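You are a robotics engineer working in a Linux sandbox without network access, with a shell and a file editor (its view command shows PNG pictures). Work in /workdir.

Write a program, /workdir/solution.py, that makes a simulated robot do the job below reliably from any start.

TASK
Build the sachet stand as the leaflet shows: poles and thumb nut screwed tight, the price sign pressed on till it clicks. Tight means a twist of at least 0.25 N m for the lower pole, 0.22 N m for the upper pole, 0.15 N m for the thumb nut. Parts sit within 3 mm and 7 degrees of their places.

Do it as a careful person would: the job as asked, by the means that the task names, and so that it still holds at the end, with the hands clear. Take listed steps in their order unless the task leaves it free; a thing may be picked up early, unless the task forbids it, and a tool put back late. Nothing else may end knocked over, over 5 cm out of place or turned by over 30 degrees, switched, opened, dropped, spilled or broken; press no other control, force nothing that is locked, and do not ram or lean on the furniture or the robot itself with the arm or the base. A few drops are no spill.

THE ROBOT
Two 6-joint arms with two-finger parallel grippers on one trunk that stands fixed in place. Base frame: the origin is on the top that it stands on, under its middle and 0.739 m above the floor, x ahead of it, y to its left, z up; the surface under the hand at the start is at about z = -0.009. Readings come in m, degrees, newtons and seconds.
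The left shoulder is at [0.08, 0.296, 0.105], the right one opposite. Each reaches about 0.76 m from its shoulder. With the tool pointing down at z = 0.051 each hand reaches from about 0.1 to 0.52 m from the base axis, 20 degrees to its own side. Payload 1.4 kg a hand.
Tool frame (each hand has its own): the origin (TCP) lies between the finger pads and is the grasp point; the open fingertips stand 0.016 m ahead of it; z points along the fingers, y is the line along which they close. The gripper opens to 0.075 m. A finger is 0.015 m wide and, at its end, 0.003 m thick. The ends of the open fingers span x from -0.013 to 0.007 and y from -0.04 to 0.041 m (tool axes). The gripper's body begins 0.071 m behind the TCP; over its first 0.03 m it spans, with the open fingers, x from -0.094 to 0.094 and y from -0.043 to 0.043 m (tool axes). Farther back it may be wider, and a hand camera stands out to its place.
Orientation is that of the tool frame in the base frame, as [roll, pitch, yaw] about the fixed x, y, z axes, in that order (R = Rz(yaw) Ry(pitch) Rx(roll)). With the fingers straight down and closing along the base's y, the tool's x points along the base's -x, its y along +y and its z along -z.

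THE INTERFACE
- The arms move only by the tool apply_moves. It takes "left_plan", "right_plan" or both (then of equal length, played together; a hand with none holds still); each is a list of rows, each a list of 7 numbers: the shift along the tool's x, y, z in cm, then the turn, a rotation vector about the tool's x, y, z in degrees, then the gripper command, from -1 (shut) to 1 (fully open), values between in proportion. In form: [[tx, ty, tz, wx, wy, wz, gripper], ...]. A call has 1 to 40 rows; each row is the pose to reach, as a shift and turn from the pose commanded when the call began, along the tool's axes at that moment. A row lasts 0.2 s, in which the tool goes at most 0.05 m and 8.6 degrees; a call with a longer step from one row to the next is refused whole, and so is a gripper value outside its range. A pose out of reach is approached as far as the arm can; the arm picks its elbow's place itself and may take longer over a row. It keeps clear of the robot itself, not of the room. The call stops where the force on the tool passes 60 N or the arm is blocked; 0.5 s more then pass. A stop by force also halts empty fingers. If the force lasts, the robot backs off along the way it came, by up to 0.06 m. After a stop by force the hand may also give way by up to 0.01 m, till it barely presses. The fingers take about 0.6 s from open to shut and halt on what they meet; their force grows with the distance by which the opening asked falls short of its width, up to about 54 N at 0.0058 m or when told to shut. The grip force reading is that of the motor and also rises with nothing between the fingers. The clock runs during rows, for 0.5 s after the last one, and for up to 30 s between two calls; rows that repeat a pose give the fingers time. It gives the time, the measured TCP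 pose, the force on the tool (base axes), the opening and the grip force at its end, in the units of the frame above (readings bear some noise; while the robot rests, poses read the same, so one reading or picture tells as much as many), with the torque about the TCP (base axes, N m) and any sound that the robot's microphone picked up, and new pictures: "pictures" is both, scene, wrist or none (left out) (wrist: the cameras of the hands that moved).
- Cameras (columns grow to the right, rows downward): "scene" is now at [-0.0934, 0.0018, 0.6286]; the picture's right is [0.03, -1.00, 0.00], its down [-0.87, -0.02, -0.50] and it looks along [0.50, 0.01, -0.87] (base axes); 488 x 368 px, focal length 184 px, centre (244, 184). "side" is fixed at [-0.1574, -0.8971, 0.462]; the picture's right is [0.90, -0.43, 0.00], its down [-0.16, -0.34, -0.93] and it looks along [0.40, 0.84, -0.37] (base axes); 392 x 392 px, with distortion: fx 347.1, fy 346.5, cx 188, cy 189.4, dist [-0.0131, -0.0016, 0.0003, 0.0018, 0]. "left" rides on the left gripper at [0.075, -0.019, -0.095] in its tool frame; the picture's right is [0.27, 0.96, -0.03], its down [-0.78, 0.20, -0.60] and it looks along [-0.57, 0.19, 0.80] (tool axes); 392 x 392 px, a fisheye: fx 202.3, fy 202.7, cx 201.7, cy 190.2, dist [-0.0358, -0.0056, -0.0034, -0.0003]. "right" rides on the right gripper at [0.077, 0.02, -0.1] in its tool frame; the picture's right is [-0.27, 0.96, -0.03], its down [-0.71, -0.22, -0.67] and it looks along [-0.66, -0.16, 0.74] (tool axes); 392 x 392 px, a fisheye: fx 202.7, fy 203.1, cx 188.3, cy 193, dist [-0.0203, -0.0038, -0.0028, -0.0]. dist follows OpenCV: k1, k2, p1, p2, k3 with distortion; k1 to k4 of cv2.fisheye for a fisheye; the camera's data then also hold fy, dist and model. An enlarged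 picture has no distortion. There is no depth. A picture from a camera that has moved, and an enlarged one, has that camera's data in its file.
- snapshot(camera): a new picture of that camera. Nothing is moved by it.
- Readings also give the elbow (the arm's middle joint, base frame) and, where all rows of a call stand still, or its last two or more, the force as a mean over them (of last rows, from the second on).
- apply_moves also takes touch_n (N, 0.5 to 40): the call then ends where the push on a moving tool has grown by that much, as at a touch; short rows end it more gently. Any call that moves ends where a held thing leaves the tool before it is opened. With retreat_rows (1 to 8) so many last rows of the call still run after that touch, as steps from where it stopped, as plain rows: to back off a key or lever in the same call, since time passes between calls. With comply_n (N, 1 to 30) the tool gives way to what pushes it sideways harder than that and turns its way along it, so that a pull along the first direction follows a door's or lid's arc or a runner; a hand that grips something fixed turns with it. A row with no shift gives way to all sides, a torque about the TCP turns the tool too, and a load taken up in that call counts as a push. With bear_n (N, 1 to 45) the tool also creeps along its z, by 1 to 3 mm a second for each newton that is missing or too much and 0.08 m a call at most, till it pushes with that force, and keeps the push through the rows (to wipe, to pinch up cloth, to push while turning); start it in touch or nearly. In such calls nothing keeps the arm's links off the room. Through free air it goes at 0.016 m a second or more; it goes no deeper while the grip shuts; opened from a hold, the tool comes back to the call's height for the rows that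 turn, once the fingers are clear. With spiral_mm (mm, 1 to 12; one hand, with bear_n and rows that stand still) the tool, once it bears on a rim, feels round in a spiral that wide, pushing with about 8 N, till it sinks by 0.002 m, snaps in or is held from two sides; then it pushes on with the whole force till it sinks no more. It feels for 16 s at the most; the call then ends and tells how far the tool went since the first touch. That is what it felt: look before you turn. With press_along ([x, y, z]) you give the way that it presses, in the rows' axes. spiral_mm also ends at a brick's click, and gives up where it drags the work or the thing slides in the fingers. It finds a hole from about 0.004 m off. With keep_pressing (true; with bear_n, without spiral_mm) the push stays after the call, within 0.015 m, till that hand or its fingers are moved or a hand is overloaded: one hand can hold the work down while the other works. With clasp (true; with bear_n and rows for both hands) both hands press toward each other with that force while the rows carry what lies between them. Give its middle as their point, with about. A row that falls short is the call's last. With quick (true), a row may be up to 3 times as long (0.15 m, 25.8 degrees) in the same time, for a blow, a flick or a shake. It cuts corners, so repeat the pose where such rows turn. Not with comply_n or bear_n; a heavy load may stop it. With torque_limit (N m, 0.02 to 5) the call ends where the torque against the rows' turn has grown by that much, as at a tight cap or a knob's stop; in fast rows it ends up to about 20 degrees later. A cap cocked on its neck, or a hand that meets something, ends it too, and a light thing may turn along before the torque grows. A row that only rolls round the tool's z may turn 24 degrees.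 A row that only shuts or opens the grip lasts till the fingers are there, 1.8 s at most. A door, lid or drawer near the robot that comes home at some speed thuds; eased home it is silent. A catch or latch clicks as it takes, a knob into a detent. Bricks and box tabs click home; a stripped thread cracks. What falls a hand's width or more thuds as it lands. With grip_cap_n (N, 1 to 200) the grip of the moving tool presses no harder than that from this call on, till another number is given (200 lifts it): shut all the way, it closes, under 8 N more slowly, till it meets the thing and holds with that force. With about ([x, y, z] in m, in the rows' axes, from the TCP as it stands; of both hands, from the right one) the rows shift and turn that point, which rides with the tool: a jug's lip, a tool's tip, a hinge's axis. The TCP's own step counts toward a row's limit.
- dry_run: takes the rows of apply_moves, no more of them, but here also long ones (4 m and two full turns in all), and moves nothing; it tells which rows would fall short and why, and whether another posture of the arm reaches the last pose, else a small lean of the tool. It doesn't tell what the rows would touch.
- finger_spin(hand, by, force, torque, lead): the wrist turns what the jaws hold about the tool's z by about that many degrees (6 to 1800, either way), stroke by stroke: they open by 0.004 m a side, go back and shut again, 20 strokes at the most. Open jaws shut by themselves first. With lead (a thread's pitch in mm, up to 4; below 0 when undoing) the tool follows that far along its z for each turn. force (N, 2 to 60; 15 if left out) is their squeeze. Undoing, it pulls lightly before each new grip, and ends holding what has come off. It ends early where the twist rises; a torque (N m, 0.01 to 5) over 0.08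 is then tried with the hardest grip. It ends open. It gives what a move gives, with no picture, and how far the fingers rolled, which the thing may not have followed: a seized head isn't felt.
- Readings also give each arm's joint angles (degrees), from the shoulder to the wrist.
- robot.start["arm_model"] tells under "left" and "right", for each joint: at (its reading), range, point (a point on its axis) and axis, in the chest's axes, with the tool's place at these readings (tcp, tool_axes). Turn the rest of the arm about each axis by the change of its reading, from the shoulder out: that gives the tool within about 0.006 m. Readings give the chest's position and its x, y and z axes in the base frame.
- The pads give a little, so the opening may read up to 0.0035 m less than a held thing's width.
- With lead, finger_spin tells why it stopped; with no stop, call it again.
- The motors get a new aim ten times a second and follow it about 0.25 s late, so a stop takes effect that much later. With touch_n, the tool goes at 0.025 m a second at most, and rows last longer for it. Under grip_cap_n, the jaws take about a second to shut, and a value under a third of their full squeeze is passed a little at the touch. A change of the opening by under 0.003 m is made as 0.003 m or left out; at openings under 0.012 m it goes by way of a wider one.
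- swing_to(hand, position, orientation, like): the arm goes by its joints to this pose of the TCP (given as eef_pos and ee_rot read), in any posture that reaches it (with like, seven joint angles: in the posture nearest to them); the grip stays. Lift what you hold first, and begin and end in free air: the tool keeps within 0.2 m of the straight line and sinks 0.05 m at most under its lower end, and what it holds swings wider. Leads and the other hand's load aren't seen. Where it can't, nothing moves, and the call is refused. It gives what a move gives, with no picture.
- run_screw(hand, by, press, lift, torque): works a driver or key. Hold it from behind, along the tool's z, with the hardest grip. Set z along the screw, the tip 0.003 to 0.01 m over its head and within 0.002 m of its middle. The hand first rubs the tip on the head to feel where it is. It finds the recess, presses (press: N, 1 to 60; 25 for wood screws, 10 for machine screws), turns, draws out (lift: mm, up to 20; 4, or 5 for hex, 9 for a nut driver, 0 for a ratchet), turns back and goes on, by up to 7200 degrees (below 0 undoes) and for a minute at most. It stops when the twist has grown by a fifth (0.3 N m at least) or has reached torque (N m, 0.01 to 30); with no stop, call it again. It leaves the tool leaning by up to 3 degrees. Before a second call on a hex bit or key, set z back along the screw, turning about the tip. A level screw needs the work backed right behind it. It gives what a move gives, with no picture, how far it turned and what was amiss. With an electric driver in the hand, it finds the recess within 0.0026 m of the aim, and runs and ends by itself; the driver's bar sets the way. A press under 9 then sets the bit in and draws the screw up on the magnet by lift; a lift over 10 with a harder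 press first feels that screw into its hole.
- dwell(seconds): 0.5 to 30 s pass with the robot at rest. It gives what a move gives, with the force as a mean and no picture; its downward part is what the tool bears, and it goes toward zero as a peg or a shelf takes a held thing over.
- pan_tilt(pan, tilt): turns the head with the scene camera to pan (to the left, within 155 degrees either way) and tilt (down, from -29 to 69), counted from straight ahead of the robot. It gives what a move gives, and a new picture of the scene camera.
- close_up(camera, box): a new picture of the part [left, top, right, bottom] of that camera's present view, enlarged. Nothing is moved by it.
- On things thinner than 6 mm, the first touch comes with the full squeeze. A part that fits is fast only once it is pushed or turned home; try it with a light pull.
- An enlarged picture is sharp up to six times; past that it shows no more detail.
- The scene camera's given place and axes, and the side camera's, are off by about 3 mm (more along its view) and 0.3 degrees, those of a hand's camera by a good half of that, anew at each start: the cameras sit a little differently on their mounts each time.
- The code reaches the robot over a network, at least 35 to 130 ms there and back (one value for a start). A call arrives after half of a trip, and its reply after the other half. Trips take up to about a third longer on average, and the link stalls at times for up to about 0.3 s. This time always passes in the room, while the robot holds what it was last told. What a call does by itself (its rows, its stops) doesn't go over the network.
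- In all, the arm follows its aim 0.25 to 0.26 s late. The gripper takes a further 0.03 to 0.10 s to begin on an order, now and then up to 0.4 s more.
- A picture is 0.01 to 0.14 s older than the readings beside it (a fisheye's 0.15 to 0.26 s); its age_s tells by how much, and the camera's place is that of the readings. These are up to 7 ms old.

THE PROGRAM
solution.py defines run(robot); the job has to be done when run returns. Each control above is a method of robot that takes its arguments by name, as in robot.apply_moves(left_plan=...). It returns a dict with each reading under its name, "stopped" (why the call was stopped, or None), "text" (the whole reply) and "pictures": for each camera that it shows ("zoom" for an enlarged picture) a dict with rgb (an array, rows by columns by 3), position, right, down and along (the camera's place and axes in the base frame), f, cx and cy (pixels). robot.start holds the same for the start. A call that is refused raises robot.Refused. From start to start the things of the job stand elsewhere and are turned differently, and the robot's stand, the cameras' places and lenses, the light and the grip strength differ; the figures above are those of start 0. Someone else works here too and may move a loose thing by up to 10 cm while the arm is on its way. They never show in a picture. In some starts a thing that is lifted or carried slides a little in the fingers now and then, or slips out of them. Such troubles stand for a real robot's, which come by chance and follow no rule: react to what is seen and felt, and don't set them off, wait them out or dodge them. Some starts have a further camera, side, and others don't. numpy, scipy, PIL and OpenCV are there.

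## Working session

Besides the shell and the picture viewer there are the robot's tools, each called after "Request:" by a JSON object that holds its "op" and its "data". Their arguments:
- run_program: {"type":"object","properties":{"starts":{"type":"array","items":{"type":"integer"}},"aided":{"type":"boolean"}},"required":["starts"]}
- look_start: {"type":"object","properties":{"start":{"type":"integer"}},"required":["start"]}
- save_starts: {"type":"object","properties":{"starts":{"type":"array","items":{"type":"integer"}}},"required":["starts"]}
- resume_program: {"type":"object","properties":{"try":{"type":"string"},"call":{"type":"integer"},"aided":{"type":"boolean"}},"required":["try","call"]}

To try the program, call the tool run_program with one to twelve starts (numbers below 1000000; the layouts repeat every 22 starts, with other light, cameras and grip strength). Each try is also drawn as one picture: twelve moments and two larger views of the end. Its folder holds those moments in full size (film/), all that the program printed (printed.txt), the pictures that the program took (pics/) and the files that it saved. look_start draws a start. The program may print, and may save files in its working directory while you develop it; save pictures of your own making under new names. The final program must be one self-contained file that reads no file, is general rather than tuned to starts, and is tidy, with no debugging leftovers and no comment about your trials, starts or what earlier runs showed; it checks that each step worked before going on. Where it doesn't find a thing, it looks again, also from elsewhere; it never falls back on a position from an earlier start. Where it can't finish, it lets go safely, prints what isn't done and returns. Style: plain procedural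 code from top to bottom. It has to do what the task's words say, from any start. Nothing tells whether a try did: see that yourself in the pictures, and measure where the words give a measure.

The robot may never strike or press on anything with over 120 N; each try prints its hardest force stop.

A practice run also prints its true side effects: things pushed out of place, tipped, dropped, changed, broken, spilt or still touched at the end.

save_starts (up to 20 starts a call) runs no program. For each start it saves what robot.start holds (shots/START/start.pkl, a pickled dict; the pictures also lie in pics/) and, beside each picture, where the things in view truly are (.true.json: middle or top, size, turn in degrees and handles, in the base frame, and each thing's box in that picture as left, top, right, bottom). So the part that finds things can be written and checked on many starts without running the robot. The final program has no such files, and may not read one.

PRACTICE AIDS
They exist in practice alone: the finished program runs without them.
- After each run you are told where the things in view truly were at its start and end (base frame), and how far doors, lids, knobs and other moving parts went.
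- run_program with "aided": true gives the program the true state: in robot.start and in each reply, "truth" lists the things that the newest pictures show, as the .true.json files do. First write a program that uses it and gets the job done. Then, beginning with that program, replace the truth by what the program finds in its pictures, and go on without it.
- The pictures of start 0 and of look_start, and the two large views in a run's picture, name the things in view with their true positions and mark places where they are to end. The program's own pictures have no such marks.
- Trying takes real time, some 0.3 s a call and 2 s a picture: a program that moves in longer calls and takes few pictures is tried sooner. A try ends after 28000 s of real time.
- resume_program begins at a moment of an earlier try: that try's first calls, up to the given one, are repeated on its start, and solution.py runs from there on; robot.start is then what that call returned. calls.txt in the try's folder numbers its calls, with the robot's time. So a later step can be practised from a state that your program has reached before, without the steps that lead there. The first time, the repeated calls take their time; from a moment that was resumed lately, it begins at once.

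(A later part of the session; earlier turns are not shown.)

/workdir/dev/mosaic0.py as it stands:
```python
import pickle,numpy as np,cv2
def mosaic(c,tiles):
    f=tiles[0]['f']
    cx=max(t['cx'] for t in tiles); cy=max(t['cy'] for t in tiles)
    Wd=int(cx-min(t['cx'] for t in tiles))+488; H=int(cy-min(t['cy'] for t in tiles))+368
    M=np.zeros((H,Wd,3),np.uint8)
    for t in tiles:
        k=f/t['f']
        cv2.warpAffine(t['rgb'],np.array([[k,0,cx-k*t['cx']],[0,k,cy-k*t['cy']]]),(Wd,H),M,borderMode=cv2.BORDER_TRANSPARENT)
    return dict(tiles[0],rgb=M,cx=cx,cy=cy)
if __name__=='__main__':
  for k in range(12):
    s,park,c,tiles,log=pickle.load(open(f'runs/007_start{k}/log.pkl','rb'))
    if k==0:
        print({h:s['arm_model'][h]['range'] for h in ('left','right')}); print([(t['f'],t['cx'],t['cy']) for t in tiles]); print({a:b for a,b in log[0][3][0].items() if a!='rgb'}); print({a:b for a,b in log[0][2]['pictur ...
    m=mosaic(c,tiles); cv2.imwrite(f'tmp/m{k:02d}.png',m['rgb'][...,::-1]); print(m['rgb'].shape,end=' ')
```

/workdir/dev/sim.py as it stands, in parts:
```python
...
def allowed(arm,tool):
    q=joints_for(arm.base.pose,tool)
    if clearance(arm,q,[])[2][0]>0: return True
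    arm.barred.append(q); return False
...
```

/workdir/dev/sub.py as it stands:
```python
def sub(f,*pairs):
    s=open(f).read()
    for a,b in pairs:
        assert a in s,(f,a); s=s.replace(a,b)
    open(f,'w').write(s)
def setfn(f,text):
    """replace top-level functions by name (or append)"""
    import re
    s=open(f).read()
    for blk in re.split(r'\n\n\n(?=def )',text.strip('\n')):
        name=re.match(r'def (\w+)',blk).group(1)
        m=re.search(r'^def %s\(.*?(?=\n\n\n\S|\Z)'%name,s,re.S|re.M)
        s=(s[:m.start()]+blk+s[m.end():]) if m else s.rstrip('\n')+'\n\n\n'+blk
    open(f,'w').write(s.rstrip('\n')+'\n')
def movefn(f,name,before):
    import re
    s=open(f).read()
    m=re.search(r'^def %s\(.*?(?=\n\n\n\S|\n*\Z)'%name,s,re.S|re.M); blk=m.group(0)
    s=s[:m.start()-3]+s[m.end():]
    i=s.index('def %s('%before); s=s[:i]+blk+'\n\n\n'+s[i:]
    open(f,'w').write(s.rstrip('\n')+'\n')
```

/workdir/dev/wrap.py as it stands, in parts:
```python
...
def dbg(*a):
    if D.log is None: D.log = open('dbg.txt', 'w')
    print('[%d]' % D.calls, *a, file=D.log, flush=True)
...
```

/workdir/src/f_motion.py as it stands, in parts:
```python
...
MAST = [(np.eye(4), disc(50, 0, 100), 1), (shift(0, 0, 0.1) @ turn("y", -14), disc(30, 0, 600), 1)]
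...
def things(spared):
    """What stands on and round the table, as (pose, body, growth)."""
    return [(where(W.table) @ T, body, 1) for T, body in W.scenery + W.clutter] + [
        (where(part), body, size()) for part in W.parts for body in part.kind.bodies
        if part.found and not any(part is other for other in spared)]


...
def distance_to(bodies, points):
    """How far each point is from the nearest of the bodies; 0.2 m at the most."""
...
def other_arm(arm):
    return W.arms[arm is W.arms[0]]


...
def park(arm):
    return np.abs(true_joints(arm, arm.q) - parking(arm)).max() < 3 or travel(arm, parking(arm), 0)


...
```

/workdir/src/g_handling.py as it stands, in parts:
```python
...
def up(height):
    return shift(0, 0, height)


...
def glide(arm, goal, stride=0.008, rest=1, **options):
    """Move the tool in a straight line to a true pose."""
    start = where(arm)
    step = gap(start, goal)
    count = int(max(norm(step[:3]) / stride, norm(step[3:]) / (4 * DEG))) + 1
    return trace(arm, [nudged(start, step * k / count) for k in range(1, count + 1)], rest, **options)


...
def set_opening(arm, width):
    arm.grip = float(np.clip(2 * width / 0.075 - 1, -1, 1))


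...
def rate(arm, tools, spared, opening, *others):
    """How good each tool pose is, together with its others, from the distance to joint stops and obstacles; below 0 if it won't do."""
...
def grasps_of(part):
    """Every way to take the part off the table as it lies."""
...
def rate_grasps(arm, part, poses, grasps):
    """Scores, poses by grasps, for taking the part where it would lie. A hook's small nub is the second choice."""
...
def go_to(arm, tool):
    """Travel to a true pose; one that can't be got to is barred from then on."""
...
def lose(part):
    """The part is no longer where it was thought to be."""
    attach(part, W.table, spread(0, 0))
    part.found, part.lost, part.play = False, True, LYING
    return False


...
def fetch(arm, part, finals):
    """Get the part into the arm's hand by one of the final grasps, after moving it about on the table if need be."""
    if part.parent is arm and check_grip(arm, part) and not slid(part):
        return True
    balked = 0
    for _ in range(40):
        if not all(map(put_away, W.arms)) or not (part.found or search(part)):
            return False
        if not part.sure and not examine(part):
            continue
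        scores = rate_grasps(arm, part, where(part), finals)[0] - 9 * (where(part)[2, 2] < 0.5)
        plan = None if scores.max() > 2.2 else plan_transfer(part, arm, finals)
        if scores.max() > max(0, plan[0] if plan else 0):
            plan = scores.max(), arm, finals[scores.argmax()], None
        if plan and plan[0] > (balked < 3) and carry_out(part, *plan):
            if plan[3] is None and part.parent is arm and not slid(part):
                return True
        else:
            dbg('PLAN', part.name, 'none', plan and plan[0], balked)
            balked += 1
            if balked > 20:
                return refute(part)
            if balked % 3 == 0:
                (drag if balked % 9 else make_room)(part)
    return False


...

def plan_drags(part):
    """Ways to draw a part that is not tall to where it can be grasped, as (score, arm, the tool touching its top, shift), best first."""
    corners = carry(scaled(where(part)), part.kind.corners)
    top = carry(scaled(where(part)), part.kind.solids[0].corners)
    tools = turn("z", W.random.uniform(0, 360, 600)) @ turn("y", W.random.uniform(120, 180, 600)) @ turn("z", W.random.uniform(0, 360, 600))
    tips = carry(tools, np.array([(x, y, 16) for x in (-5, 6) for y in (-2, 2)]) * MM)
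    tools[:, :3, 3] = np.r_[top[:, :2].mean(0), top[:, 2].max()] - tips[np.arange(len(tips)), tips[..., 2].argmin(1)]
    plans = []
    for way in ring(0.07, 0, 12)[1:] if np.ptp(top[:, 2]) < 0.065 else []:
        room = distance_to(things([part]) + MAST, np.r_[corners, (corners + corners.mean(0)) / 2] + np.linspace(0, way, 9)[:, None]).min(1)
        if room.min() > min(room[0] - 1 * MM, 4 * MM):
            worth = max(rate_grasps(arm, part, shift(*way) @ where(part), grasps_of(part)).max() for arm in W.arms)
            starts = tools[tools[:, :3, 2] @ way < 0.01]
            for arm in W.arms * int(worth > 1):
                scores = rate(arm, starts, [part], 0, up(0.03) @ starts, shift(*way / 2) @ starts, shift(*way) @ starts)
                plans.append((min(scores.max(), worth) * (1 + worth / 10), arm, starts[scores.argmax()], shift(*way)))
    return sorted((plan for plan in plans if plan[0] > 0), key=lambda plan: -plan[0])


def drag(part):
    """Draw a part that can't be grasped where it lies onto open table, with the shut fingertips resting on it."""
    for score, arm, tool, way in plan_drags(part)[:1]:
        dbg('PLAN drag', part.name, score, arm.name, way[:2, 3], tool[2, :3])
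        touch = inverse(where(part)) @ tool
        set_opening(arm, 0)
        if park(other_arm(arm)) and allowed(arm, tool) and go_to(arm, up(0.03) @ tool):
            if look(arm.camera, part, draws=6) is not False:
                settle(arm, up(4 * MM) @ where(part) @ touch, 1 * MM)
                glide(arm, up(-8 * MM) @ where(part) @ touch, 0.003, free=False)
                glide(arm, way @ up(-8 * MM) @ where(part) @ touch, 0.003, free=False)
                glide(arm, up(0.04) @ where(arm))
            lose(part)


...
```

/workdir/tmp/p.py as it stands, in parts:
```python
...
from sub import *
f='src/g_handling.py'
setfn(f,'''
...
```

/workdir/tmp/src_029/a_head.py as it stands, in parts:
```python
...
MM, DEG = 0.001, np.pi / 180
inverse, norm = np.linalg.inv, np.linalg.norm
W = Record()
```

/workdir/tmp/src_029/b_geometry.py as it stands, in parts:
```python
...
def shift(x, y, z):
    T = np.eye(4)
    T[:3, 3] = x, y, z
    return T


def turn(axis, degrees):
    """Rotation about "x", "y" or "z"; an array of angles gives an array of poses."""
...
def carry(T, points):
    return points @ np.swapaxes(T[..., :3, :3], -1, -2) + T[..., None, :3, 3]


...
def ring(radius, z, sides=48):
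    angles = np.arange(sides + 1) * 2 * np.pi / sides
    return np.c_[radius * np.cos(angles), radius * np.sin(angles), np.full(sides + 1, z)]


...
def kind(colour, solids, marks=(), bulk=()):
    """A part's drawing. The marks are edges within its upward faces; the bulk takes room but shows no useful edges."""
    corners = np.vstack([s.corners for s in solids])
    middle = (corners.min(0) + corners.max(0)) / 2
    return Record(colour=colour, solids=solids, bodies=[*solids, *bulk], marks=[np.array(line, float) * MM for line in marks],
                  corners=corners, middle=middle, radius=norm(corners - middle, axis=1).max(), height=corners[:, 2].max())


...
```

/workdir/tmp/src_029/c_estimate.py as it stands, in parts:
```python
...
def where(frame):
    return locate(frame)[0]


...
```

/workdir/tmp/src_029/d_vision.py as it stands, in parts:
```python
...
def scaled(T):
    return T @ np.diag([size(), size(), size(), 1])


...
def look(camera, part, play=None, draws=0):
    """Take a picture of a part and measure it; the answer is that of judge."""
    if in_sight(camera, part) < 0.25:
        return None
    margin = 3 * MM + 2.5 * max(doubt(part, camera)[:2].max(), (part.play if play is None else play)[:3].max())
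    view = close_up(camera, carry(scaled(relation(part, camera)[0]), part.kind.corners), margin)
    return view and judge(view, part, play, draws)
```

```bash
cd /workdir && python - <<'E'
import sys,re; sys.path.insert(0,'dev')
from sub import *
sub('src/g_handling.py',('def plan_drags(','def plan_pushes('),('def drag(','def push('),('(drag if balked','(push if balked'))
setfn('src/g_handling.py','''
def plan_pushes(part):
    """Ways to push a low part to where it can be grasped, as (score, arm, the tool behind the part, shift), best first."""
    corners, body = (carry(scaled(where(part)), points) for points in (part.kind.corners, part.kind.solids[part.name == "hook"].corners))
    tools = turn("z", W.random.uniform(0, 360, 600)) @ turn("y", W.random.uniform(125, 180, 600)) @ turn("z", W.random.uniform(0, 360, 600))
    tips = carry(tools, np.array([(x, y, 16) for x in (-6, 7) for y in (-3, 3)]) * MM)
    tools[:, :2, 3] = body[:, :2].mean(0) - tips[..., :2].mean(1)
    tools[:, 2, 3] = corners[:, 2].min() + 4 * MM - tips[..., 2].min(1)
    plans = []
    for way in ring(0.05, 0, 12)[1:] if np.ptp(body[:, 2]) < 0.065 else []:
        room = distance_to(things([part]) + MAST, np.r_[corners, (corners + corners.mean(0)) / 2] + np.linspace(0, way, 9)[:, None]).min(1)
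        if room.min() > min(room[0] - 1 * MM, 4 * MM):
            worth = max(rate_grasps(arm, part, shift(*way) @ where(part), grasps_of(part)).max() for arm in W.arms)
            back = way / norm(way) * (((corners - body.mean(0)) @ way).min() / norm(way) - 0.016)
            starts = shift(*back) @ tools
            for arm in W.arms * int(worth > 1):
                scores = np.minimum(rate(arm, starts, [], 0, up(0.04) @ starts), rate(arm, tools, [part], 0, shift(*back + 1.2 * way) @ tools))
                plans.append((min(scores.max(), worth) * (1 + worth / 10), arm, starts[scores.argmax()], shift(*1.2 * way)))
    return sorted((plan for plan in plans if plan[0] > 1), key=lambda plan: -plan[0])


def push(part):
    """Push a part that can't be grasped where it lies onto open table, with the shut fingertips."""
    for score, arm, tool, way in plan_pushes(part)[:4]:
        dbg('PLAN push', part.name, round(score, 1), arm.name, way[:2, 3], tool[2, :3], where(part)[:3, 3])
        behind = inverse(where(part)) @ tool
        set_opening(arm, 0)
        if park(other_arm(arm)) and allowed(arm, tool) and go_to(arm, up(0.04) @ tool):
            if look(arm.camera, part, draws=6) is not False:
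                glide(arm, where(part) @ behind, 0.005)
                glide(arm, way @ where(part) @ behind, 0.003, free=False)
                glide(arm, shift(*way[:3, 3] / -10) @ up(0.04) @ where(arm))
            return lose(part)
    return False
''')
E
cat dev/sim.py
```

```text
# kinematic dry runs of the planner on random layouts
import sys,time,os; sys.path.insert(0,'dev')
os.environ['OPENBLAS_NUM_THREADS']='1'
from lib import *
from mosaic0 import mosaic
G=load(); np.set_printoptions(precision=3,suppress=True,linewidth=170); globals().update(G)
LOG=[]; S=Record()
def send(arm,aims,**o):
    aims=np.array(list(aims)); q=joints_for(arm.nominal,aims); S.calls+=1
    held=[p for p in W.parts if p.parent is arm]
    arm.opening=max((arm.grip+1)*.0375,width_of(held[0])-1.5*MM if held else .023)
    tq=np.array([true_joints(arm,x) for x in q[::2]]); tips=link_poses(arm.base.pose,tq)[5][:,:3,3]
    near=[p for p in W.parts if norm(tips-place_of(p,where(p)),axis=1).min()<p.kind.radius+.012]
    c=clearance(arm,tq,obstacles(arm,near),load=False)[0].min()
    if c<-0.002: B=obstacles(arm,near); b=B[np.argmin([clearance(arm,tq,[b],load=False)[0].min() for b in B])]; S.hits.append((S.step,(b[1].half*1e3).round().tolist(),sys._getframe(3).f_code.co_name,sys._getframe(4).f_code.co_name,round(c*1e3)))
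    arm.q,arm.aim,arm.gripped=q[-1],aims[-1],arm.grip
    W.reply.update({arm.name+'_eef_pos':arm.aim[:3,3],arm.name+'_ee_rot':Rotation.from_matrix(arm.aim[:3,:3]).as_euler('xyz',degrees=True),arm.name+'_contact_force':[9,0,0],'text':'click'}); return True
def search(p,r=0):
    if LOG[-1][0]=='PLAN drag' or S.way is not None: p.pose=shift(*S.way,0)@p.pose; S.way=None
    p.found=True; return True
S.way=None
def dbg_(*a):
    LOG.append(a)
    if a[0]=='PLAN drag': S.way=a[4]; S.drags+=1
def close_up(cam,pts,m):
    S.peeks.append((len(pts),round(norm(pts.mean(0)),2),round((where(cam)-where(named('lower pole'))@up(.042))[:3,3]@where(named('lower pole'))[:3,2],2)))
def twist(arm): return .6
G['run_down']=lambda arm,p:(setattr(p,'pose',up(STACK[p.name].seat*MM*size())),True)[1]
G.update(send=send,search=search,twist=twist,close_up=close_up,dbg=dbg_,rel=lambda*a:0,tell=lambda*a:0,look=lambda*a,**k:True,friction=lambda*a:np.zeros((2,6)),bear=lambda*a:(setattr(W,'clicked',True),True)[1])
def allowed(arm,tool):
    q=joints_for(arm.base.pose,tool)
    if clearance(arm,q,[])[2][0]>0: return True
    arm.barred.append(q); return False
G['allowed']=allowed; G['holds']=lambda a,p:p.parent is a
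def room(k):
    fn='tmp/room%d.pkl'%k; s,park_,c,tiles,log=pickle.load(open(f'runs/007_start{k}/log.pkl','rb')); begin(Record(start=dict(s)))
    if not os.path.exists(fn):
        W.head.pose=lens_pose(tiles[0]); map_room(developed(W.scene,mosaic(c,tiles))); pickle.dump((W.scenery,park_.get('truth') or s['truth']),open(fn,'wb'))
    W.scenery,T=pickle.load(open(fn,'rb')); return T
def layout(seed,tips=0):
    T=room(seed%12); R=np.random.default_rng(seed); W.x[0]=R.uniform(-.05,.07)
    W.clutter=[(shift(*t['centre'][:2],0),disc(t['size'][0]*500+3,0,20,sides=8)) for t in T if t['name'] not in NAMES and 'leaf' not in t['name']]
    for a in W.arms: W.x[a.offset]=R.normal(0,[.5,.5,.5,3,3,3]); a.q=parking(a); a.aim=link_poses(a.nominal,a.q)[5]
    T=[t for t in T if t['name'] in NAMES]
    for p in sorted(W.parts,key=lambda p:p.name not in('foot','upper pole')):
        t=next((t for t in T if NAMES[t['name']]==p.name),None); t and T.remove(t)
        lean=90*(p.name=='lower pole')
        if tips and p.name!='foot' and R.uniform()<tips: lean=R.choice({'hook':[90,-90],'hub':[90,180],'sign':[90,180],'cover':[0]}.get(p.name,[90]))
        if t and (seed<12 or p.name=='foot' or p.name=='upper pole' and not lean): p.pose=shift(*t['centre'][:2],0)@turn('z',t['yaw'])@tipped(p,lean)
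        else:
            while 1:
                xy=R.uniform([0,-.45],[.55,.6]); p.pose=shift(*xy,0)@turn('z',R.uniform(0,360))@tipped(p,lean); P=carry(scaled(where(p)),p.kind.corners); P=np.vstack([P,(P+P.mean(0))/2,P.mean(0)]); P[:,2]=0.002
                if norm(xy-named('foot').pose[:2,3])<.4 and min(norm(xy-a.nominal[:2,3]) for a in W.arms)<.56 and distance_to(things(())+MAST,P).min()>.008 and distance_to(things(())[len(W.scenery):],P).min()>.02: break
        p.found=True; p.sure=not lean
def play(seed,tips=0):
    layout(seed,tips); S.calls,S.hits,S.drags,S.peeks=0,[],0,[]; LOG.clear(); t0=time.time(); bad=''
    arm=min(W.arms,key=lambda a:norm((where(named('foot'))-a.base.pose)[:2,3]))
    for step,what in STEPS:
        S.step=what
        for k in range(3):
            for a in W.arms: a.barred=[]
            if ok:=step(arm,what): break
        if k: bad+=' retry:%s'%what
        if not ok:
            bad+=' FAIL %s %s'%(what,[(place_of(p,where(p))[:2].round(3).tolist(),round(heading(where(p)[:,0 if p.name=='hook' else 2])),round(tilt_of(p,where(p)))) for p in W.parts if p.parent is W.table and (p.name==what or p.name=='hook' and type(what)==int)]); break
    print(seed,'picks',sum(l[0]=='PLAN' for l in LOG),'drags',S.drags,*np.array(S.peeks[:1]),'cpu %.0f'%(time.time()-t0),bad,sorted(S.hits,key=lambda h:h[-1])[:2] or '',flush=True)
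if __name__=='__main__':
    for s in range(*map(int,sys.argv[1:3])): play(s,float(sys.argv[3]))
```

```bash
cd /workdir && ls && wc -l src/*.py && cat build.sh && cat sim2 && cat dev/sim.py
```

```text
__pycache__
build.sh
dev
dv
mont.py
par
pics
runs
shots
sim2
solution.py
src
start0
tmp
    20 src/a_head.py
   158 src/b_geometry.py
   161 src/c_estimate.py
   285 src/d_vision.py
   292 src/f_motion.py
   351 src/g_find.py
   391 src/g_handling.py
   527 src/h_steps.py
  2185 total
#!/bin/bash
# usage: build.sh [experiment file]
cd /workdir
if [ -z "$1" ]; then cat src/?_*.py > solution.py; else cat src/?_*.py dev/wrap.py "$@" > solution.py; fi
python -m py_compile solution.py && wc -l solution.py
#!/bin/bash
cd /workdir; m=$(( ($1+$2)/2 )); (timeout 560 python dev/sim.py $1 $m $3 > tmp/o1 2>&1 & timeout 560 python dev/sim.py $m $2 $3 > tmp/o2 2>&1; wait; for f in tmp/o1 tmp/o2; do grep -E '^[0-9]' $f; grep -vE '^[0-9]|\^' $f | tail -3; done | sed 's/np.float32//g' | cut -c1-300)
# kinematic dry runs of the planner on random layouts
import sys,time,os; sys.path.insert(0,'dev')
os.environ['OPENBLAS_NUM_THREADS']='1'
from lib import *
from mosaic0 import mosaic
G=load(); np.set_printoptions(precision=3,suppress=True,linewidth=170); globals().update(G)
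LOG=[]; S=Record()
def send(arm,aims,**o):
    aims=np.array(list(aims)); q=joints_for(arm.nominal,aims); S.calls+=1
    held=[p for p in W.parts if p.parent is arm]
    arm.opening=max((arm.grip+1)*.0375,width_of(held[0])-1.5*MM if held else .023)
    tq=np.array([true_joints(arm,x) for x in q[::2]]); tips=link_poses(arm.base.pose,tq)[5][:,:3,3]
    near=[p for p in W.parts if norm(tips-place_of(p,where(p)),axis=1).min()<p.kind.radius+.012]
    c=clearance(arm,tq,obstacles(arm,near),load=False)[0].min()
    if c<-0.002: B=obstacles(arm,near); b=B[np.argmin([clearance(arm,tq,[b],load=False)[0].min() for b in B])]; S.hits.append((S.step,(b[1].half*1e3).round().tolist(),sys._getframe(3).f_code.co_name,sys._getframe(4).f_code.co_name,round(c*1e3)))
    arm.q,arm.aim,arm.gripped=q[-1],aims[-1],arm.grip
    W.reply.update({arm.name+'_eef_pos':arm.aim[:3,3],arm.name+'_ee_rot':Rotation.from_matrix(arm.aim[:3,:3]).as_euler('xyz',degrees=True),arm.name+'_contact_force':[9,0,0],'text':'click'}); return True
def search(p,r=0):
    if LOG[-1][0]=='PLAN drag' or S.way is not None: p.pose=shift(*S.way,0)@p.pose; S.way=None
    p.found=True; return True
S.way=None
def dbg_(*a):
    LOG.append(a)
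    if a[0]=='PLAN drag': S.way=a[4]; S.drags+=1
def close_up(cam,pts,m):
    S.peeks.append((len(pts),round(norm(pts.mean(0)),2),round((where(cam)-where(named('lower pole'))@up(.042))[:3,3]@where(named('lower pole'))[:3,2],2)))
def twist(arm): return .6
G['run_down']=lambda arm,p:(setattr(p,'pose',up(STACK[p.name].seat*MM*size())),True)[1]
G.update(send=send,search=search,twist=twist,close_up=close_up,dbg=dbg_,rel=lambda*a:0,tell=lambda*a:0,look=lambda*a,**k:True,friction=lambda*a:np.zeros((2,6)),bear=lambda*a:(setattr(W,'clicked',True),True)[1])
def allowed(arm,tool):
    q=joints_for(arm.base.pose,tool)
    if clearance(arm,q,[])[2][0]>0: return True
    arm.barred.append(q); return False
G['allowed']=allowed; G['holds']=lambda a,p:p.parent is a
def room(k):
    fn='tmp/room%d.pkl'%k; s,park_,c,tiles,log=pickle.load(open(f'runs/007_start{k}/log.pkl','rb')); begin(Record(start=dict(s)))
    if not os.path.exists(fn):
        W.head.pose=lens_pose(tiles[0]); map_room(developed(W.scene,mosaic(c,tiles))); pickle.dump((W.scenery,park_.get('truth') or s['truth']),open(fn,'wb'))
    W.scenery,T=pickle.load(open(fn,'rb')); return T
def layout(seed,tips=0):
    T=room(seed%12); R=np.random.default_rng(seed); W.x[0]=R.uniform(-.05,.07)
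    W.clutter=[(shift(*t['centre'][:2],0),disc(t['size'][0]*500+3,0,20,sides=8)) for t in T if t['name'] not in NAMES and 'leaf' not in t['name']]
    for a in W.arms: W.x[a.offset]=R.normal(0,[.5,.5,.5,3,3,3]); a.q=parking(a); a.aim=link_poses(a.nominal,a.q)[5]
    T=[t for t in T if t['name'] in NAMES]
    for p in sorted(W.parts,key=lambda p:p.name not in('foot','upper pole')):
        t=next((t for t in T if NAMES[t['name']]==p.name),None); t and T.remove(t)
        lean=90*(p.name=='lower pole')
        if tips and p.name!='foot' and R.uniform()<tips: lean=R.choice({'hook':[90,-90],'hub':[90,180],'sign':[90,180],'cover':[0]}.get(p.name,[90]))
        if t and (seed<12 or p.name=='foot' or p.name=='upper pole' and not lean): p.pose=shift(*t['centre'][:2],0)@turn('z',t['yaw'])@tipped(p,lean)
        else:
            while 1:
                xy=R.uniform([0,-.45],[.55,.6]); p.pose=shift(*xy,0)@turn('z',R.uniform(0,360))@tipped(p,lean); P=carry(scaled(where(p)),p.kind.corners); P=np.vstack([P,(P+P.mean(0))/2,P.mean(0)]); P[:,2]=0.002
                if norm(xy-named('foot').pose[:2,3])<.4 and min(norm(xy-a.nominal[:2,3]) for a in W.arms)<.56 and distance_to(things(())+MAST,P).min()>.008 and distance_to(things(())[len(W.scenery):],P).min()>.02: break
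        p.found=True; p.sure=not lean
def play(seed,tips=0):
    layout(seed,tips); S.calls,S.hits,S.drags,S.peeks=0,[],0,[]; LOG.clear(); t0=time.time(); bad=''
    arm=min(W.arms,key=lambda a:norm((where(named('foot'))-a.base.pose)[:2,3]))
    for step,what in STEPS:
        S.step=what
        for k in range(3):
            for a in W.arms: a.barred=[]
            if ok:=step(arm,what): break
        if k: bad+=' retry:%s'%what
        if not ok:
            bad+=' FAIL %s %s'%(what,[(place_of(p,where(p))[:2].round(3).tolist(),round(heading(where(p)[:,0 if p.name=='hook' else 2])),round(tilt_of(p,where(p)))) for p in W.parts if p.parent is W.table and (p.name==what or p.name=='hook' and type(what)==int)]); break
    print(seed,'picks',sum(l[0]=='PLAN' for l in LOG),'drags',S.drags,*np.array(S.peeks[:1]),'cpu %.0f'%(time.time()-t0),bad,sorted(S.hits,key=lambda h:h[-1])[:2] or '',flush=True)
if __name__=='__main__':
    for s in range(*map(int,sys.argv[1:3])): play(s,float(sys.argv[3]))
```

```bash
cd /workdir && cat src/g_handling.py
```

```text
# ---------------------------------------------------------------- handling

HELD = spread((2, 0.3, 2), (1, 5, 1))


def named(name):
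    return next(part for part in W.parts if part.name == name)


def up(height):
    return shift(0, 0, height)


def trace(arm, tools, rest=1, **options):
    """Lead the tool through these true poses, one a row, after the fingers have got to their opening."""
    path = joints_for(arm.base.pose, np.array(tools))
    if np.isnan(path).any():
        return False
    sense, arm.sense = arm.sense, np.clip(arm.sense + (path[-1] - true_joints(arm, arm.q)) / 0.3, -1, 1)
    path, arm.sense = [read_joints(arm, q) for q in path], sense
    return follow(arm, [arm.q] * (arm.grip != arm.gripped) + path, rest, **options)


def glide(arm, goal, stride=0.008, rest=1, **options):
    """Move the tool in a straight line to a true pose."""
    start = where(arm)
    step = gap(start, goal)
    count = int(max(norm(step[:3]) / stride, norm(step[3:]) / (4 * DEG))) + 1
    return trace(arm, [nudged(start, step * k / count) for k in range(1, count + 1)], rest, **options)


def settle(arm, goal, tolerance):
    """Correct what friction has left of the way to the goal. False if the tool stays far off."""
    for _ in range(2):
        if norm(gap(where(arm), goal)[:3]) > tolerance:
            glide(arm, goal)
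    return norm(gap(where(arm), goal)[:3]) < 3 * tolerance


def set_opening(arm, width):
    arm.grip = float(np.clip(2 * width / 0.075 - 1, -1, 1))


def work_fingers(arm, width, **options):
    set_opening(arm, width)
    send(arm, [arm.aim] * 2, **options)


def pinch(x, z, azimuth, tilt, depth):
    """Tool pose in a part's frame: the fingers close across the point (x, 0, z), which lies depth beyond the TCP (mm)."""
    return shift(x * MM, 0, z * MM) @ turn("z", azimuth) @ turn("y", 180 - tilt) @ shift(0, 0, -depth * MM)


def low_pinch(x, azimuth, tilt, depth, gap_mm):
    """A pinch whose fingertips stay so far above the part's underside."""
    return pinch(x, gap_mm + (16 - depth) * np.cos(tilt * DEG) + 7 * abs(np.sin(tilt * DEG)), azimuth, tilt, depth)


def rate(arm, tools, spared, opening, *others):
    """How good each tool pose is, together with its others, from the distance to joint stops and obstacles; below 0 if it won't do."""
    q = joints_for(arm.base.pose, np.array([tools, *others]))
    margin = joint_margin(q - W.x[arm.offset]).min(0)
    for barred in arm.barred:
        margin[np.abs(q - barred).max(2).min(0) < 9] = 0
    score, able = np.full(len(tools), -1.0), np.flatnonzero(margin > 2.5)
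    if len(able):
        room, floor, own = (value.reshape(len(q), -1).min(0) for value in
                            clearance(arm, q[:, able].reshape(-1, 6), obstacles(arm, spared, True), opening, loaded=False))
        ease = np.minimum(margin[able], 12) / 12 + 1 - np.abs(q[0, able, 4:]).sum(1) / 250
        space = np.minimum(np.minimum(room, own * 0.6), 0.015) / 0.005
        score[able] = np.where(floor > 0, space + np.where(space > 0.1, ease, 0.9), -1)
    return score


def all_round(grasps):
    return (turn("z", np.arange(0, 360, 15))[:, None] @ np.array(grasps)).reshape(-1, 4, 4)


def grasps_of(part):
    """Every way to take the part off the table as it lies."""
    lean, tilts = quarters(tilt_of(part, where(part))), (-40, -30, -15, 0, 20, 40)
    if part.name == "hook":
        nubs = [pinch(66.75 * size(), (17.8 + 3.75 * abs(np.tan(tilt * DEG))) * size() + 0.9, 90 * side, tilt * side, 16)
                for side in (-1, 1) for tilt in (-lean * np.array([0.54, 0.6]) if lean else (-45, -25, 0, 25, 45))]
        if not lean:
            bars = np.array([low_pinch(x, azimuth, tilt, 8, 3) for x in (16, 25, 37, 50) for azimuth in (0, 180) for tilt in tilts])
            to_head = distance_to([(np.eye(4), part.kind.solids[0], size())], carry(bars, FINGER_BEADS[:, :3])) - FINGER_BEADS[:, 3]
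            return np.r_[nubs, bars[to_head.min(1) > 3 * MM]]
        flank = up(8.9 * MM * size()) @ turn("x", -lean)
        return np.array(nubs + [flank @ low_pinch(x, azimuth, tilt, 14.5, -2.5)
                                for x in (30, 48) for azimuth in (0, 180) for tilt in (-40, -20, 0, 20, 40, 55)])
    if part.name.endswith("pole"):
        aslant = [pinch(2 * np.sign(tilt), 56, 0, tilt, 11) for tilt in (-60, -55, -50, 55, 60, 65)]
        across = [pinch(0, z, 0, side + tilt, 11.5) for z in (25, 45) for side in (-90, 90) for tilt in (-30, -10, 10, 30)]
        return all_round([pinch(0, 58, 0, tilt, 8) for tilt in ((0, 15, 30) if part.name == "lower pole" else (35,))] + aslant + across)
    if lean == 90:
        return all_round([pinch(0, part.kind.height / 2 / MM, 0, side + tilt, 11) for side in (-90, 90) for tilt in tilts])
    return inverse(tipped(part, lean)) @ all_round([low_pinch(0, 0, tilt, 11, max(1.5, part.kind.height / MM - 15)) for tilt in tilts])


def span(part):
    """How wide the fingers open for the part."""
    return min(0.075, width_of(part) + 0.018)


def rate_grasps(arm, part, poses, grasps):
    """Scores, poses by grasps, for taking the part where it would lie. A hook's small nub is the second choice."""
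    poses = np.reshape(poses, (-1, 1, 4, 4))
    tools = poses @ grasps
    slope = np.abs(tools[..., 2, 1])
    score, level = np.full(slope.shape, -1.0), (slope < (0.5 if part.awry else 0.3 if part.name.endswith("pole") else 0.1)) & (tools[..., 2, 2] < -0.35)
    score[level] = rate(arm, tools[level], [part], span(part), standoff(part, poses, tools, 0.05)[level], up(0.035) @ tools[level])
    return score * (1 - slope) * (1 - 0.6 * (part.name == "hook") * (poses[..., 2, 2] > 0.995) * np.abs(grasps[:, 0, 1]))


def free_places(part, count):
    """Poses on bare table, between the arms, where there is room for the part."""
    spots = W.random.uniform([0.15, -0.32, 0], [0.42, 0.32, 0], (20 * count, 3))
    room = distance_to(things([part]) + MAST, carry(where(W.table), spots + [0, 0, 0.005])) - part.kind.radius
    spots = spots[np.argsort(-np.minimum(room, 0.02), kind="stable")[:count]]
    return np.array([where(W.table) @ shift(*spot) @ turn("z", W.random.uniform(0, 360)) for spot in spots])


def best_transfer(part, pose, places, worth):
    """The best way to move the part from a pose to each of the places, as (score, arm, grasp, place), best first."""
    options, grasps = [], grasps_of(part)
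    for arm in W.arms:
        here = rate_grasps(arm, part, pose, grasps)[0]
        some = [k for k in np.argsort(-here - W.random.uniform(0, 1, len(here)))[:16] if here[k] > 0]
        if some:
            there = np.minimum(rate_grasps(arm, part, places, grasps[some]), worth[:, None])
            score = np.minimum(there, here[some] + there / 10 - 0.1)
            options += [(row.max(), arm, grasps[some[row.argmax()]], place) for row, place in zip(score, places) if row.max() > 0]
    return sorted(options, key=lambda option: -option[0])


def plan_transfer(part, arm, finals):
    """The first move of those that bring the part upright to where the arm can take it by one of the final grasps."""
    lean, goals = quarters(tilt_of(part, where(part))), free_places(part, 200)
    short = 0 if part.name.endswith("pole") else 12 if part.name == "hook" or lean == 180 else 25
    worth = np.maximum(rate_grasps(arm, part, goals @ tipped(part, 0), finals[::1 + len(finals) // 9]).max(1), 2.1 * bool(lean))
    goals, worth = goals[worth > 2] @ tipped(part, lean - np.sign(lean) * (90 - short)), worth[worth > 2]
    options = best_transfer(part, where(part), goals, worth)[:1]
    if options and options[0][0] > 3.3:
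        return options[0]
    halts = free_places(part, 60) @ tipped(part, lean)
    for score, mover, grasp, place in best_transfer(part, where(part), halts, np.full(len(halts), 9))[:30]:
        if options and max(option[0] for option in options) >= min(score - 1, 3.2):
            break
        options += [(min(score, onward[0]) - 1, mover, grasp, place) for onward in best_transfer(part, place, goals, worth)[:1]]
    return max(options, key=lambda option: option[0], default=None)


def go_to(arm, tool):
    """Travel to a true pose; one that can't be got to is barred from then on."""
    q = joints_for(arm.base.pose, tool)
    if joint_margin(q) < -8:
        return False
    if not travel(arm, q):
        arm.barred.append(q)
        return False
    return True


def check_grip(arm, part):
    """See how the part sits in the fingers, where it may have slid. False if it has left them."""
    if not holds(arm, part):
        work_fingers(arm, span(part))
        return lose(part)
    if by_stud(arm, part) and not slid(part):
        hold = 90 * MM if arm.opening > 9 * MM else part.kind.height - 5 * MM
        part.pose = part.pose @ up(inverse(part.pose)[2, 3] - hold * size())
        loosen(part, 3 * HELD)
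    loosen(part, HELD / 5)
    if not look(arm.camera, part, draws=4):
        look(arm.camera, part, 3 * HELD, 30)
    return True


def slid(part):
    """Whether the held part has moved so far in the fingers that it has to be taken anew."""
    off = gap(np.eye(4), part.pose @ part.grasp)
    return norm(off[:3]) > 5 * MM or part.pose[:3, 2] @ part.grasp[2, :3] < np.cos(9 * DEG)


def let_go(arm, part):
    """Take the load off the arm, then open the fingers: first a little, so that they steady the part, then wide."""
    send(arm, [read_pose(W.reply, arm.name)] * 2)
    work_fingers(arm, max(width_of(part) + 4 * MM, 0.0125))
    work_fingers(arm, span(part))


def pick(arm, part, grasp):
    """Take the part off the table by this grasp and lift it."""
    part.grasp, part.rest = grasp, resting(part, where(part))
    set_opening(arm, span(part))
    if not go_to(arm, standoff(part, where(part), where(part) @ grasp, 0.05)):
        return False
    seen = look(arm.camera, part, draws=6) is not False
    if seen:
        glide(arm, standoff(part, where(part), where(part) @ grasp, 0.02), rest=2)
    if not seen or not look(arm.camera, part, draws=2):
        arm.barred.append(true_joints(arm, arm.q))
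        return refute(part)
    glide(arm, where(part) @ grasp, 0.005)
    if not settle(arm, where(part) @ grasp, 1.2 * MM):
        arm.barred.append(true_joints(arm, arm.q))
        glide(arm, standoff(part, where(part), where(arm), 0.05), rest=2)
        return False
    work_fingers(arm, 0)
    attach(part, arm, spread((0.7, 0.8, 0.5), 0.8))
    off = gap(np.eye(4), part.pose @ grasp)
    part.pose, part.play = nudged(np.eye(4), off * [1, 0, 1, 0, 1, 0]) @ inverse(grasp), HELD
    if abs(arm.opening + 1.5 * MM - width_of(part)) > 3.5 * MM:
        arm.barred.append(true_joints(arm, arm.q))
        work_fingers(arm, span(part))
    glide(arm, up(0.035) @ where(arm), rest=2)
    return check_grip(arm, part)


def set_down(arm, part, place):
    """Put the held part on the table at this pose and take the hand away."""
    if not go_to(arm, up(0.03) @ place @ inverse(part.pose)) or not check_grip(arm, part):
        return False
    look(W.scene, part)
    glide(arm, up(0.005) @ place @ inverse(part.pose))
    glide(arm, up(-0.002) @ place @ inverse(part.pose), 0.002, free=False)
    lean = tilt_of(part, place)
    place = shift(*(where(part) - place)[:2, 3], 0) @ place @ inverse(tipped(part, lean)) @ tipped(part, quarters(lean))
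    let_go(arm, part)
    reset(part, W.table, inverse(where(W.table)) @ place, spread((2, 2, 0.2), (0.1, 0.1, 3)))
    part.play, part.awry = LYING, False
    glide(arm, standoff(part, place, where(arm), 0.05), rest=2)
    return not 5 < abs(lean) < 45 and look(arm.camera, part, draws=6) or lose(part)


def standoff(part, poses, tools, distance):
    """Tool poses so far short of a grasp: back along the fingers for a standing pole or a fallen hook, else straight up."""
    level = poses[..., 2:3, 2:3] > 0.5
    return np.where(level if part.name.endswith("pole") else ~level & (part.name == "hook"), tools @ up(-1.4 * distance), up(distance) @ tools)


def width_of(part):
    """The width that the fingers take, by the part's latest grasp."""
    return (np.abs(part.grasp[:3, 1]) @ [6.5 * MM, 7.5 * MM, 17.8 * MM] if part.name == "hook" else 2 * part.kind.solids[0].half[0]) * size()


def by_stud(arm, part):
    """Whether a pole has slid through the fingers so far that they have shut on its stud."""
    return part.name.endswith("pole") and 3 * MM < arm.opening < 14 * MM


def holds(arm, part):
    return part.parent is arm and (0.8 * width_of(part) - 3.5 * MM < arm.opening < width_of(part) + 2 * MM or by_stud(arm, part))


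def lose(part):
    """The part is no longer where it was thought to be."""
    attach(part, W.table, spread(0, 0))
    part.found, part.lost, part.play = False, True, LYING
    return False


def refute(part):
    """The part has turned out not to lie where it was seen."""
    part.refuted.append(place_of(part, relation(part, W.table)[0]))
    return lose(part)


def fetch(arm, part, finals):
    """Get the part into the arm's hand by one of the final grasps, after moving it about on the table if need be."""
    if part.parent is arm and check_grip(arm, part) and not slid(part):
        return True
    balked = 0
    for _ in range(40):
        if not all(map(put_away, W.arms)) or not (part.found or search(part)):
            return False
        if not part.sure and not examine(part):
            continue
        scores = rate_grasps(arm, part, where(part), finals)[0] - 9 * (where(part)[2, 2] < 0.5)
        plan = None if scores.max() > 2.2 else plan_transfer(part, arm, finals)
        if scores.max() > max(0, plan[0] if plan else 0):
            plan = scores.max(), arm, finals[scores.argmax()], None
        if plan and plan[0] > (balked < 3) and carry_out(part, *plan):
            if plan[3] is None and part.parent is arm and not slid(part):
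                return True
        else:
            dbg('PLAN', part.name, 'none', plan and plan[0], balked)
            balked += 1
            if balked > 20:
                return refute(part)
            if balked % 3 == 0:
                (push if balked % 9 else make_room)(part)
    return False


def carry_out(part, score, arm, grasp, place):
    """Pick the part up by a grasp, and set it down at the place if there is one. False if the robot won't go there."""
    dbg('PLAN', part.name, round(score, 1), arm.name, grasp[2, 2].round(2), place is not None and np.r_[place[:3, 3], place[2, 2]])
    poses = [where(part)] + [place] * (place is not None)
    able = park(other_arm(arm)) and all(allowed(arm, standoff(part, T, T @ grasp, z)) for T in poses for z in (0, 0.05))
    if able and recheck(poses) and pick(arm, part, grasp) and place is not None:
        set_down(arm, part, place)
    return able


def make_room(part):
    """Move the nearest loose part that may be in the way to another spot."""
    def away(poses):
        return norm(poses[..., :2, 3] - place_of(part, where(part))[:2], axis=-1)

    for other in sorted(loose_parts(), key=lambda other: away(where(other))):
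        if other is not part and away(where(other)) < 0.19:
            places = free_places(other, 100) @ tipped(other, quarters(tilt_of(other, where(other))))
            for plan in best_transfer(other, where(other), places, 9 * (away(places) > 0.22))[:1]:
                carry_out(other, *plan)
                return


def plan_pushes(part):
    """Ways to push a low part to where it can be grasped, as (score, arm, the tool behind the part, shift), best first."""
    corners, body = (carry(scaled(where(part)), points) for points in (part.kind.corners, part.kind.solids[part.name == "hook"].corners))
    tools = turn("z", W.random.uniform(0, 360, 600)) @ turn("y", W.random.uniform(125, 180, 600)) @ turn("z", W.random.uniform(0, 360, 600))
    tips = carry(tools, np.array([(x, y, 16) for x in (-6, 7) for y in (-3, 3)]) * MM)
    tools[:, :2, 3] = body[:, :2].mean(0) - tips[..., :2].mean(1)
    tools[:, 2, 3] = corners[:, 2].min() + 4 * MM - tips[..., 2].min(1)
    plans = []
    for way in ring(0.05, 0, 12)[1:] if np.ptp(body[:, 2]) < 0.065 else []:
        room = distance_to(things([part]) + MAST, np.r_[corners, (corners + corners.mean(0)) / 2] + np.linspace(0, way, 9)[:, None]).min(1)
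        if room.min() > min(room[0] - 1 * MM, 4 * MM):
            worth = max(rate_grasps(arm, part, shift(*way) @ where(part), grasps_of(part)).max() for arm in W.arms)
            back = way / norm(way) * (((corners - body.mean(0)) @ way).min() / norm(way) - 0.016)
            starts = shift(*back) @ tools
            for arm in W.arms * int(worth > 1):
                scores = np.minimum(rate(arm, starts, [], 0, up(0.04) @ starts), rate(arm, tools, [part], 0, shift(*back + 1.2 * way) @ tools))
                plans.append((min(scores.max(), worth) * (1 + worth / 10), arm, starts[scores.argmax()], shift(*1.2 * way)))
    return sorted((plan for plan in plans if plan[0] > 1), key=lambda plan: -plan[0])


def push(part):
    """Push a part that can't be grasped where it lies onto open table, with the shut fingertips."""
    for score, arm, tool, way in plan_pushes(part)[:4]:
        dbg('PLAN push', part.name, round(score, 1), arm.name, way[:2, 3], tool[2, :3], where(part)[:3, 3])
        behind = inverse(where(part)) @ tool
        set_opening(arm, 0)
        if park(other_arm(arm)) and allowed(arm, tool) and go_to(arm, up(0.04) @ tool):
            if look(arm.camera, part, draws=6) is not False:
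                glide(arm, where(part) @ behind, 0.005)
                glide(arm, way @ where(part) @ behind, 0.003, free=False)
                glide(arm, shift(*way[:3, 3] / -10) @ up(0.04) @ where(arm))
            return lose(part)
    return False


def loose_parts():
    return [part for part in W.parts if part.found and part.parent is W.table and part.name != "foot"]


def put_away(arm):
    """Set down whatever the arm holds, the way it lay, on any bare spot that the arm can get to."""
    for part in W.parts:
        for _ in range(6):
            if part.parent is arm and check_grip(arm, part):
                places = free_places(part, 150) @ part.rest
                place = places[rate_grasps(arm, part, places, part.grasp[None]).argmax()]
                if allowed(arm, place @ part.grasp):
                    set_down(arm, part, place)
    return not any(part.parent is arm for part in W.parts)


def recheck(poses):
    """Look whether the loose parts near these poses, and the tall one, are still where they were; search for one that isn't."""
    for part in loose_parts():
        before = where(part)
        near = min(norm((before - pose)[:2, 3]) for pose in poses) < 0.13
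        if (near or part.name == "upper pole") and in_sight(W.scene, part) > 0.7 and look(W.scene, part, draws=2) is False and not part.faint:
            lose(part)
            part.faint = search(part) and norm((where(part) - before)[:3, 3]) < 0.01
            return False
    return True


def tilt_of(part, pose):
    """By how many degrees a part in this pose has tipped over; a hook does so to one side or the other."""
    return heading(pose[2, [2, 1]]) if part.name == "hook" else np.degrees(np.arccos(pose[2, 2].clip(-1, 1)))


def quarters(angle):
    return 90 * round(angle / 90)
```

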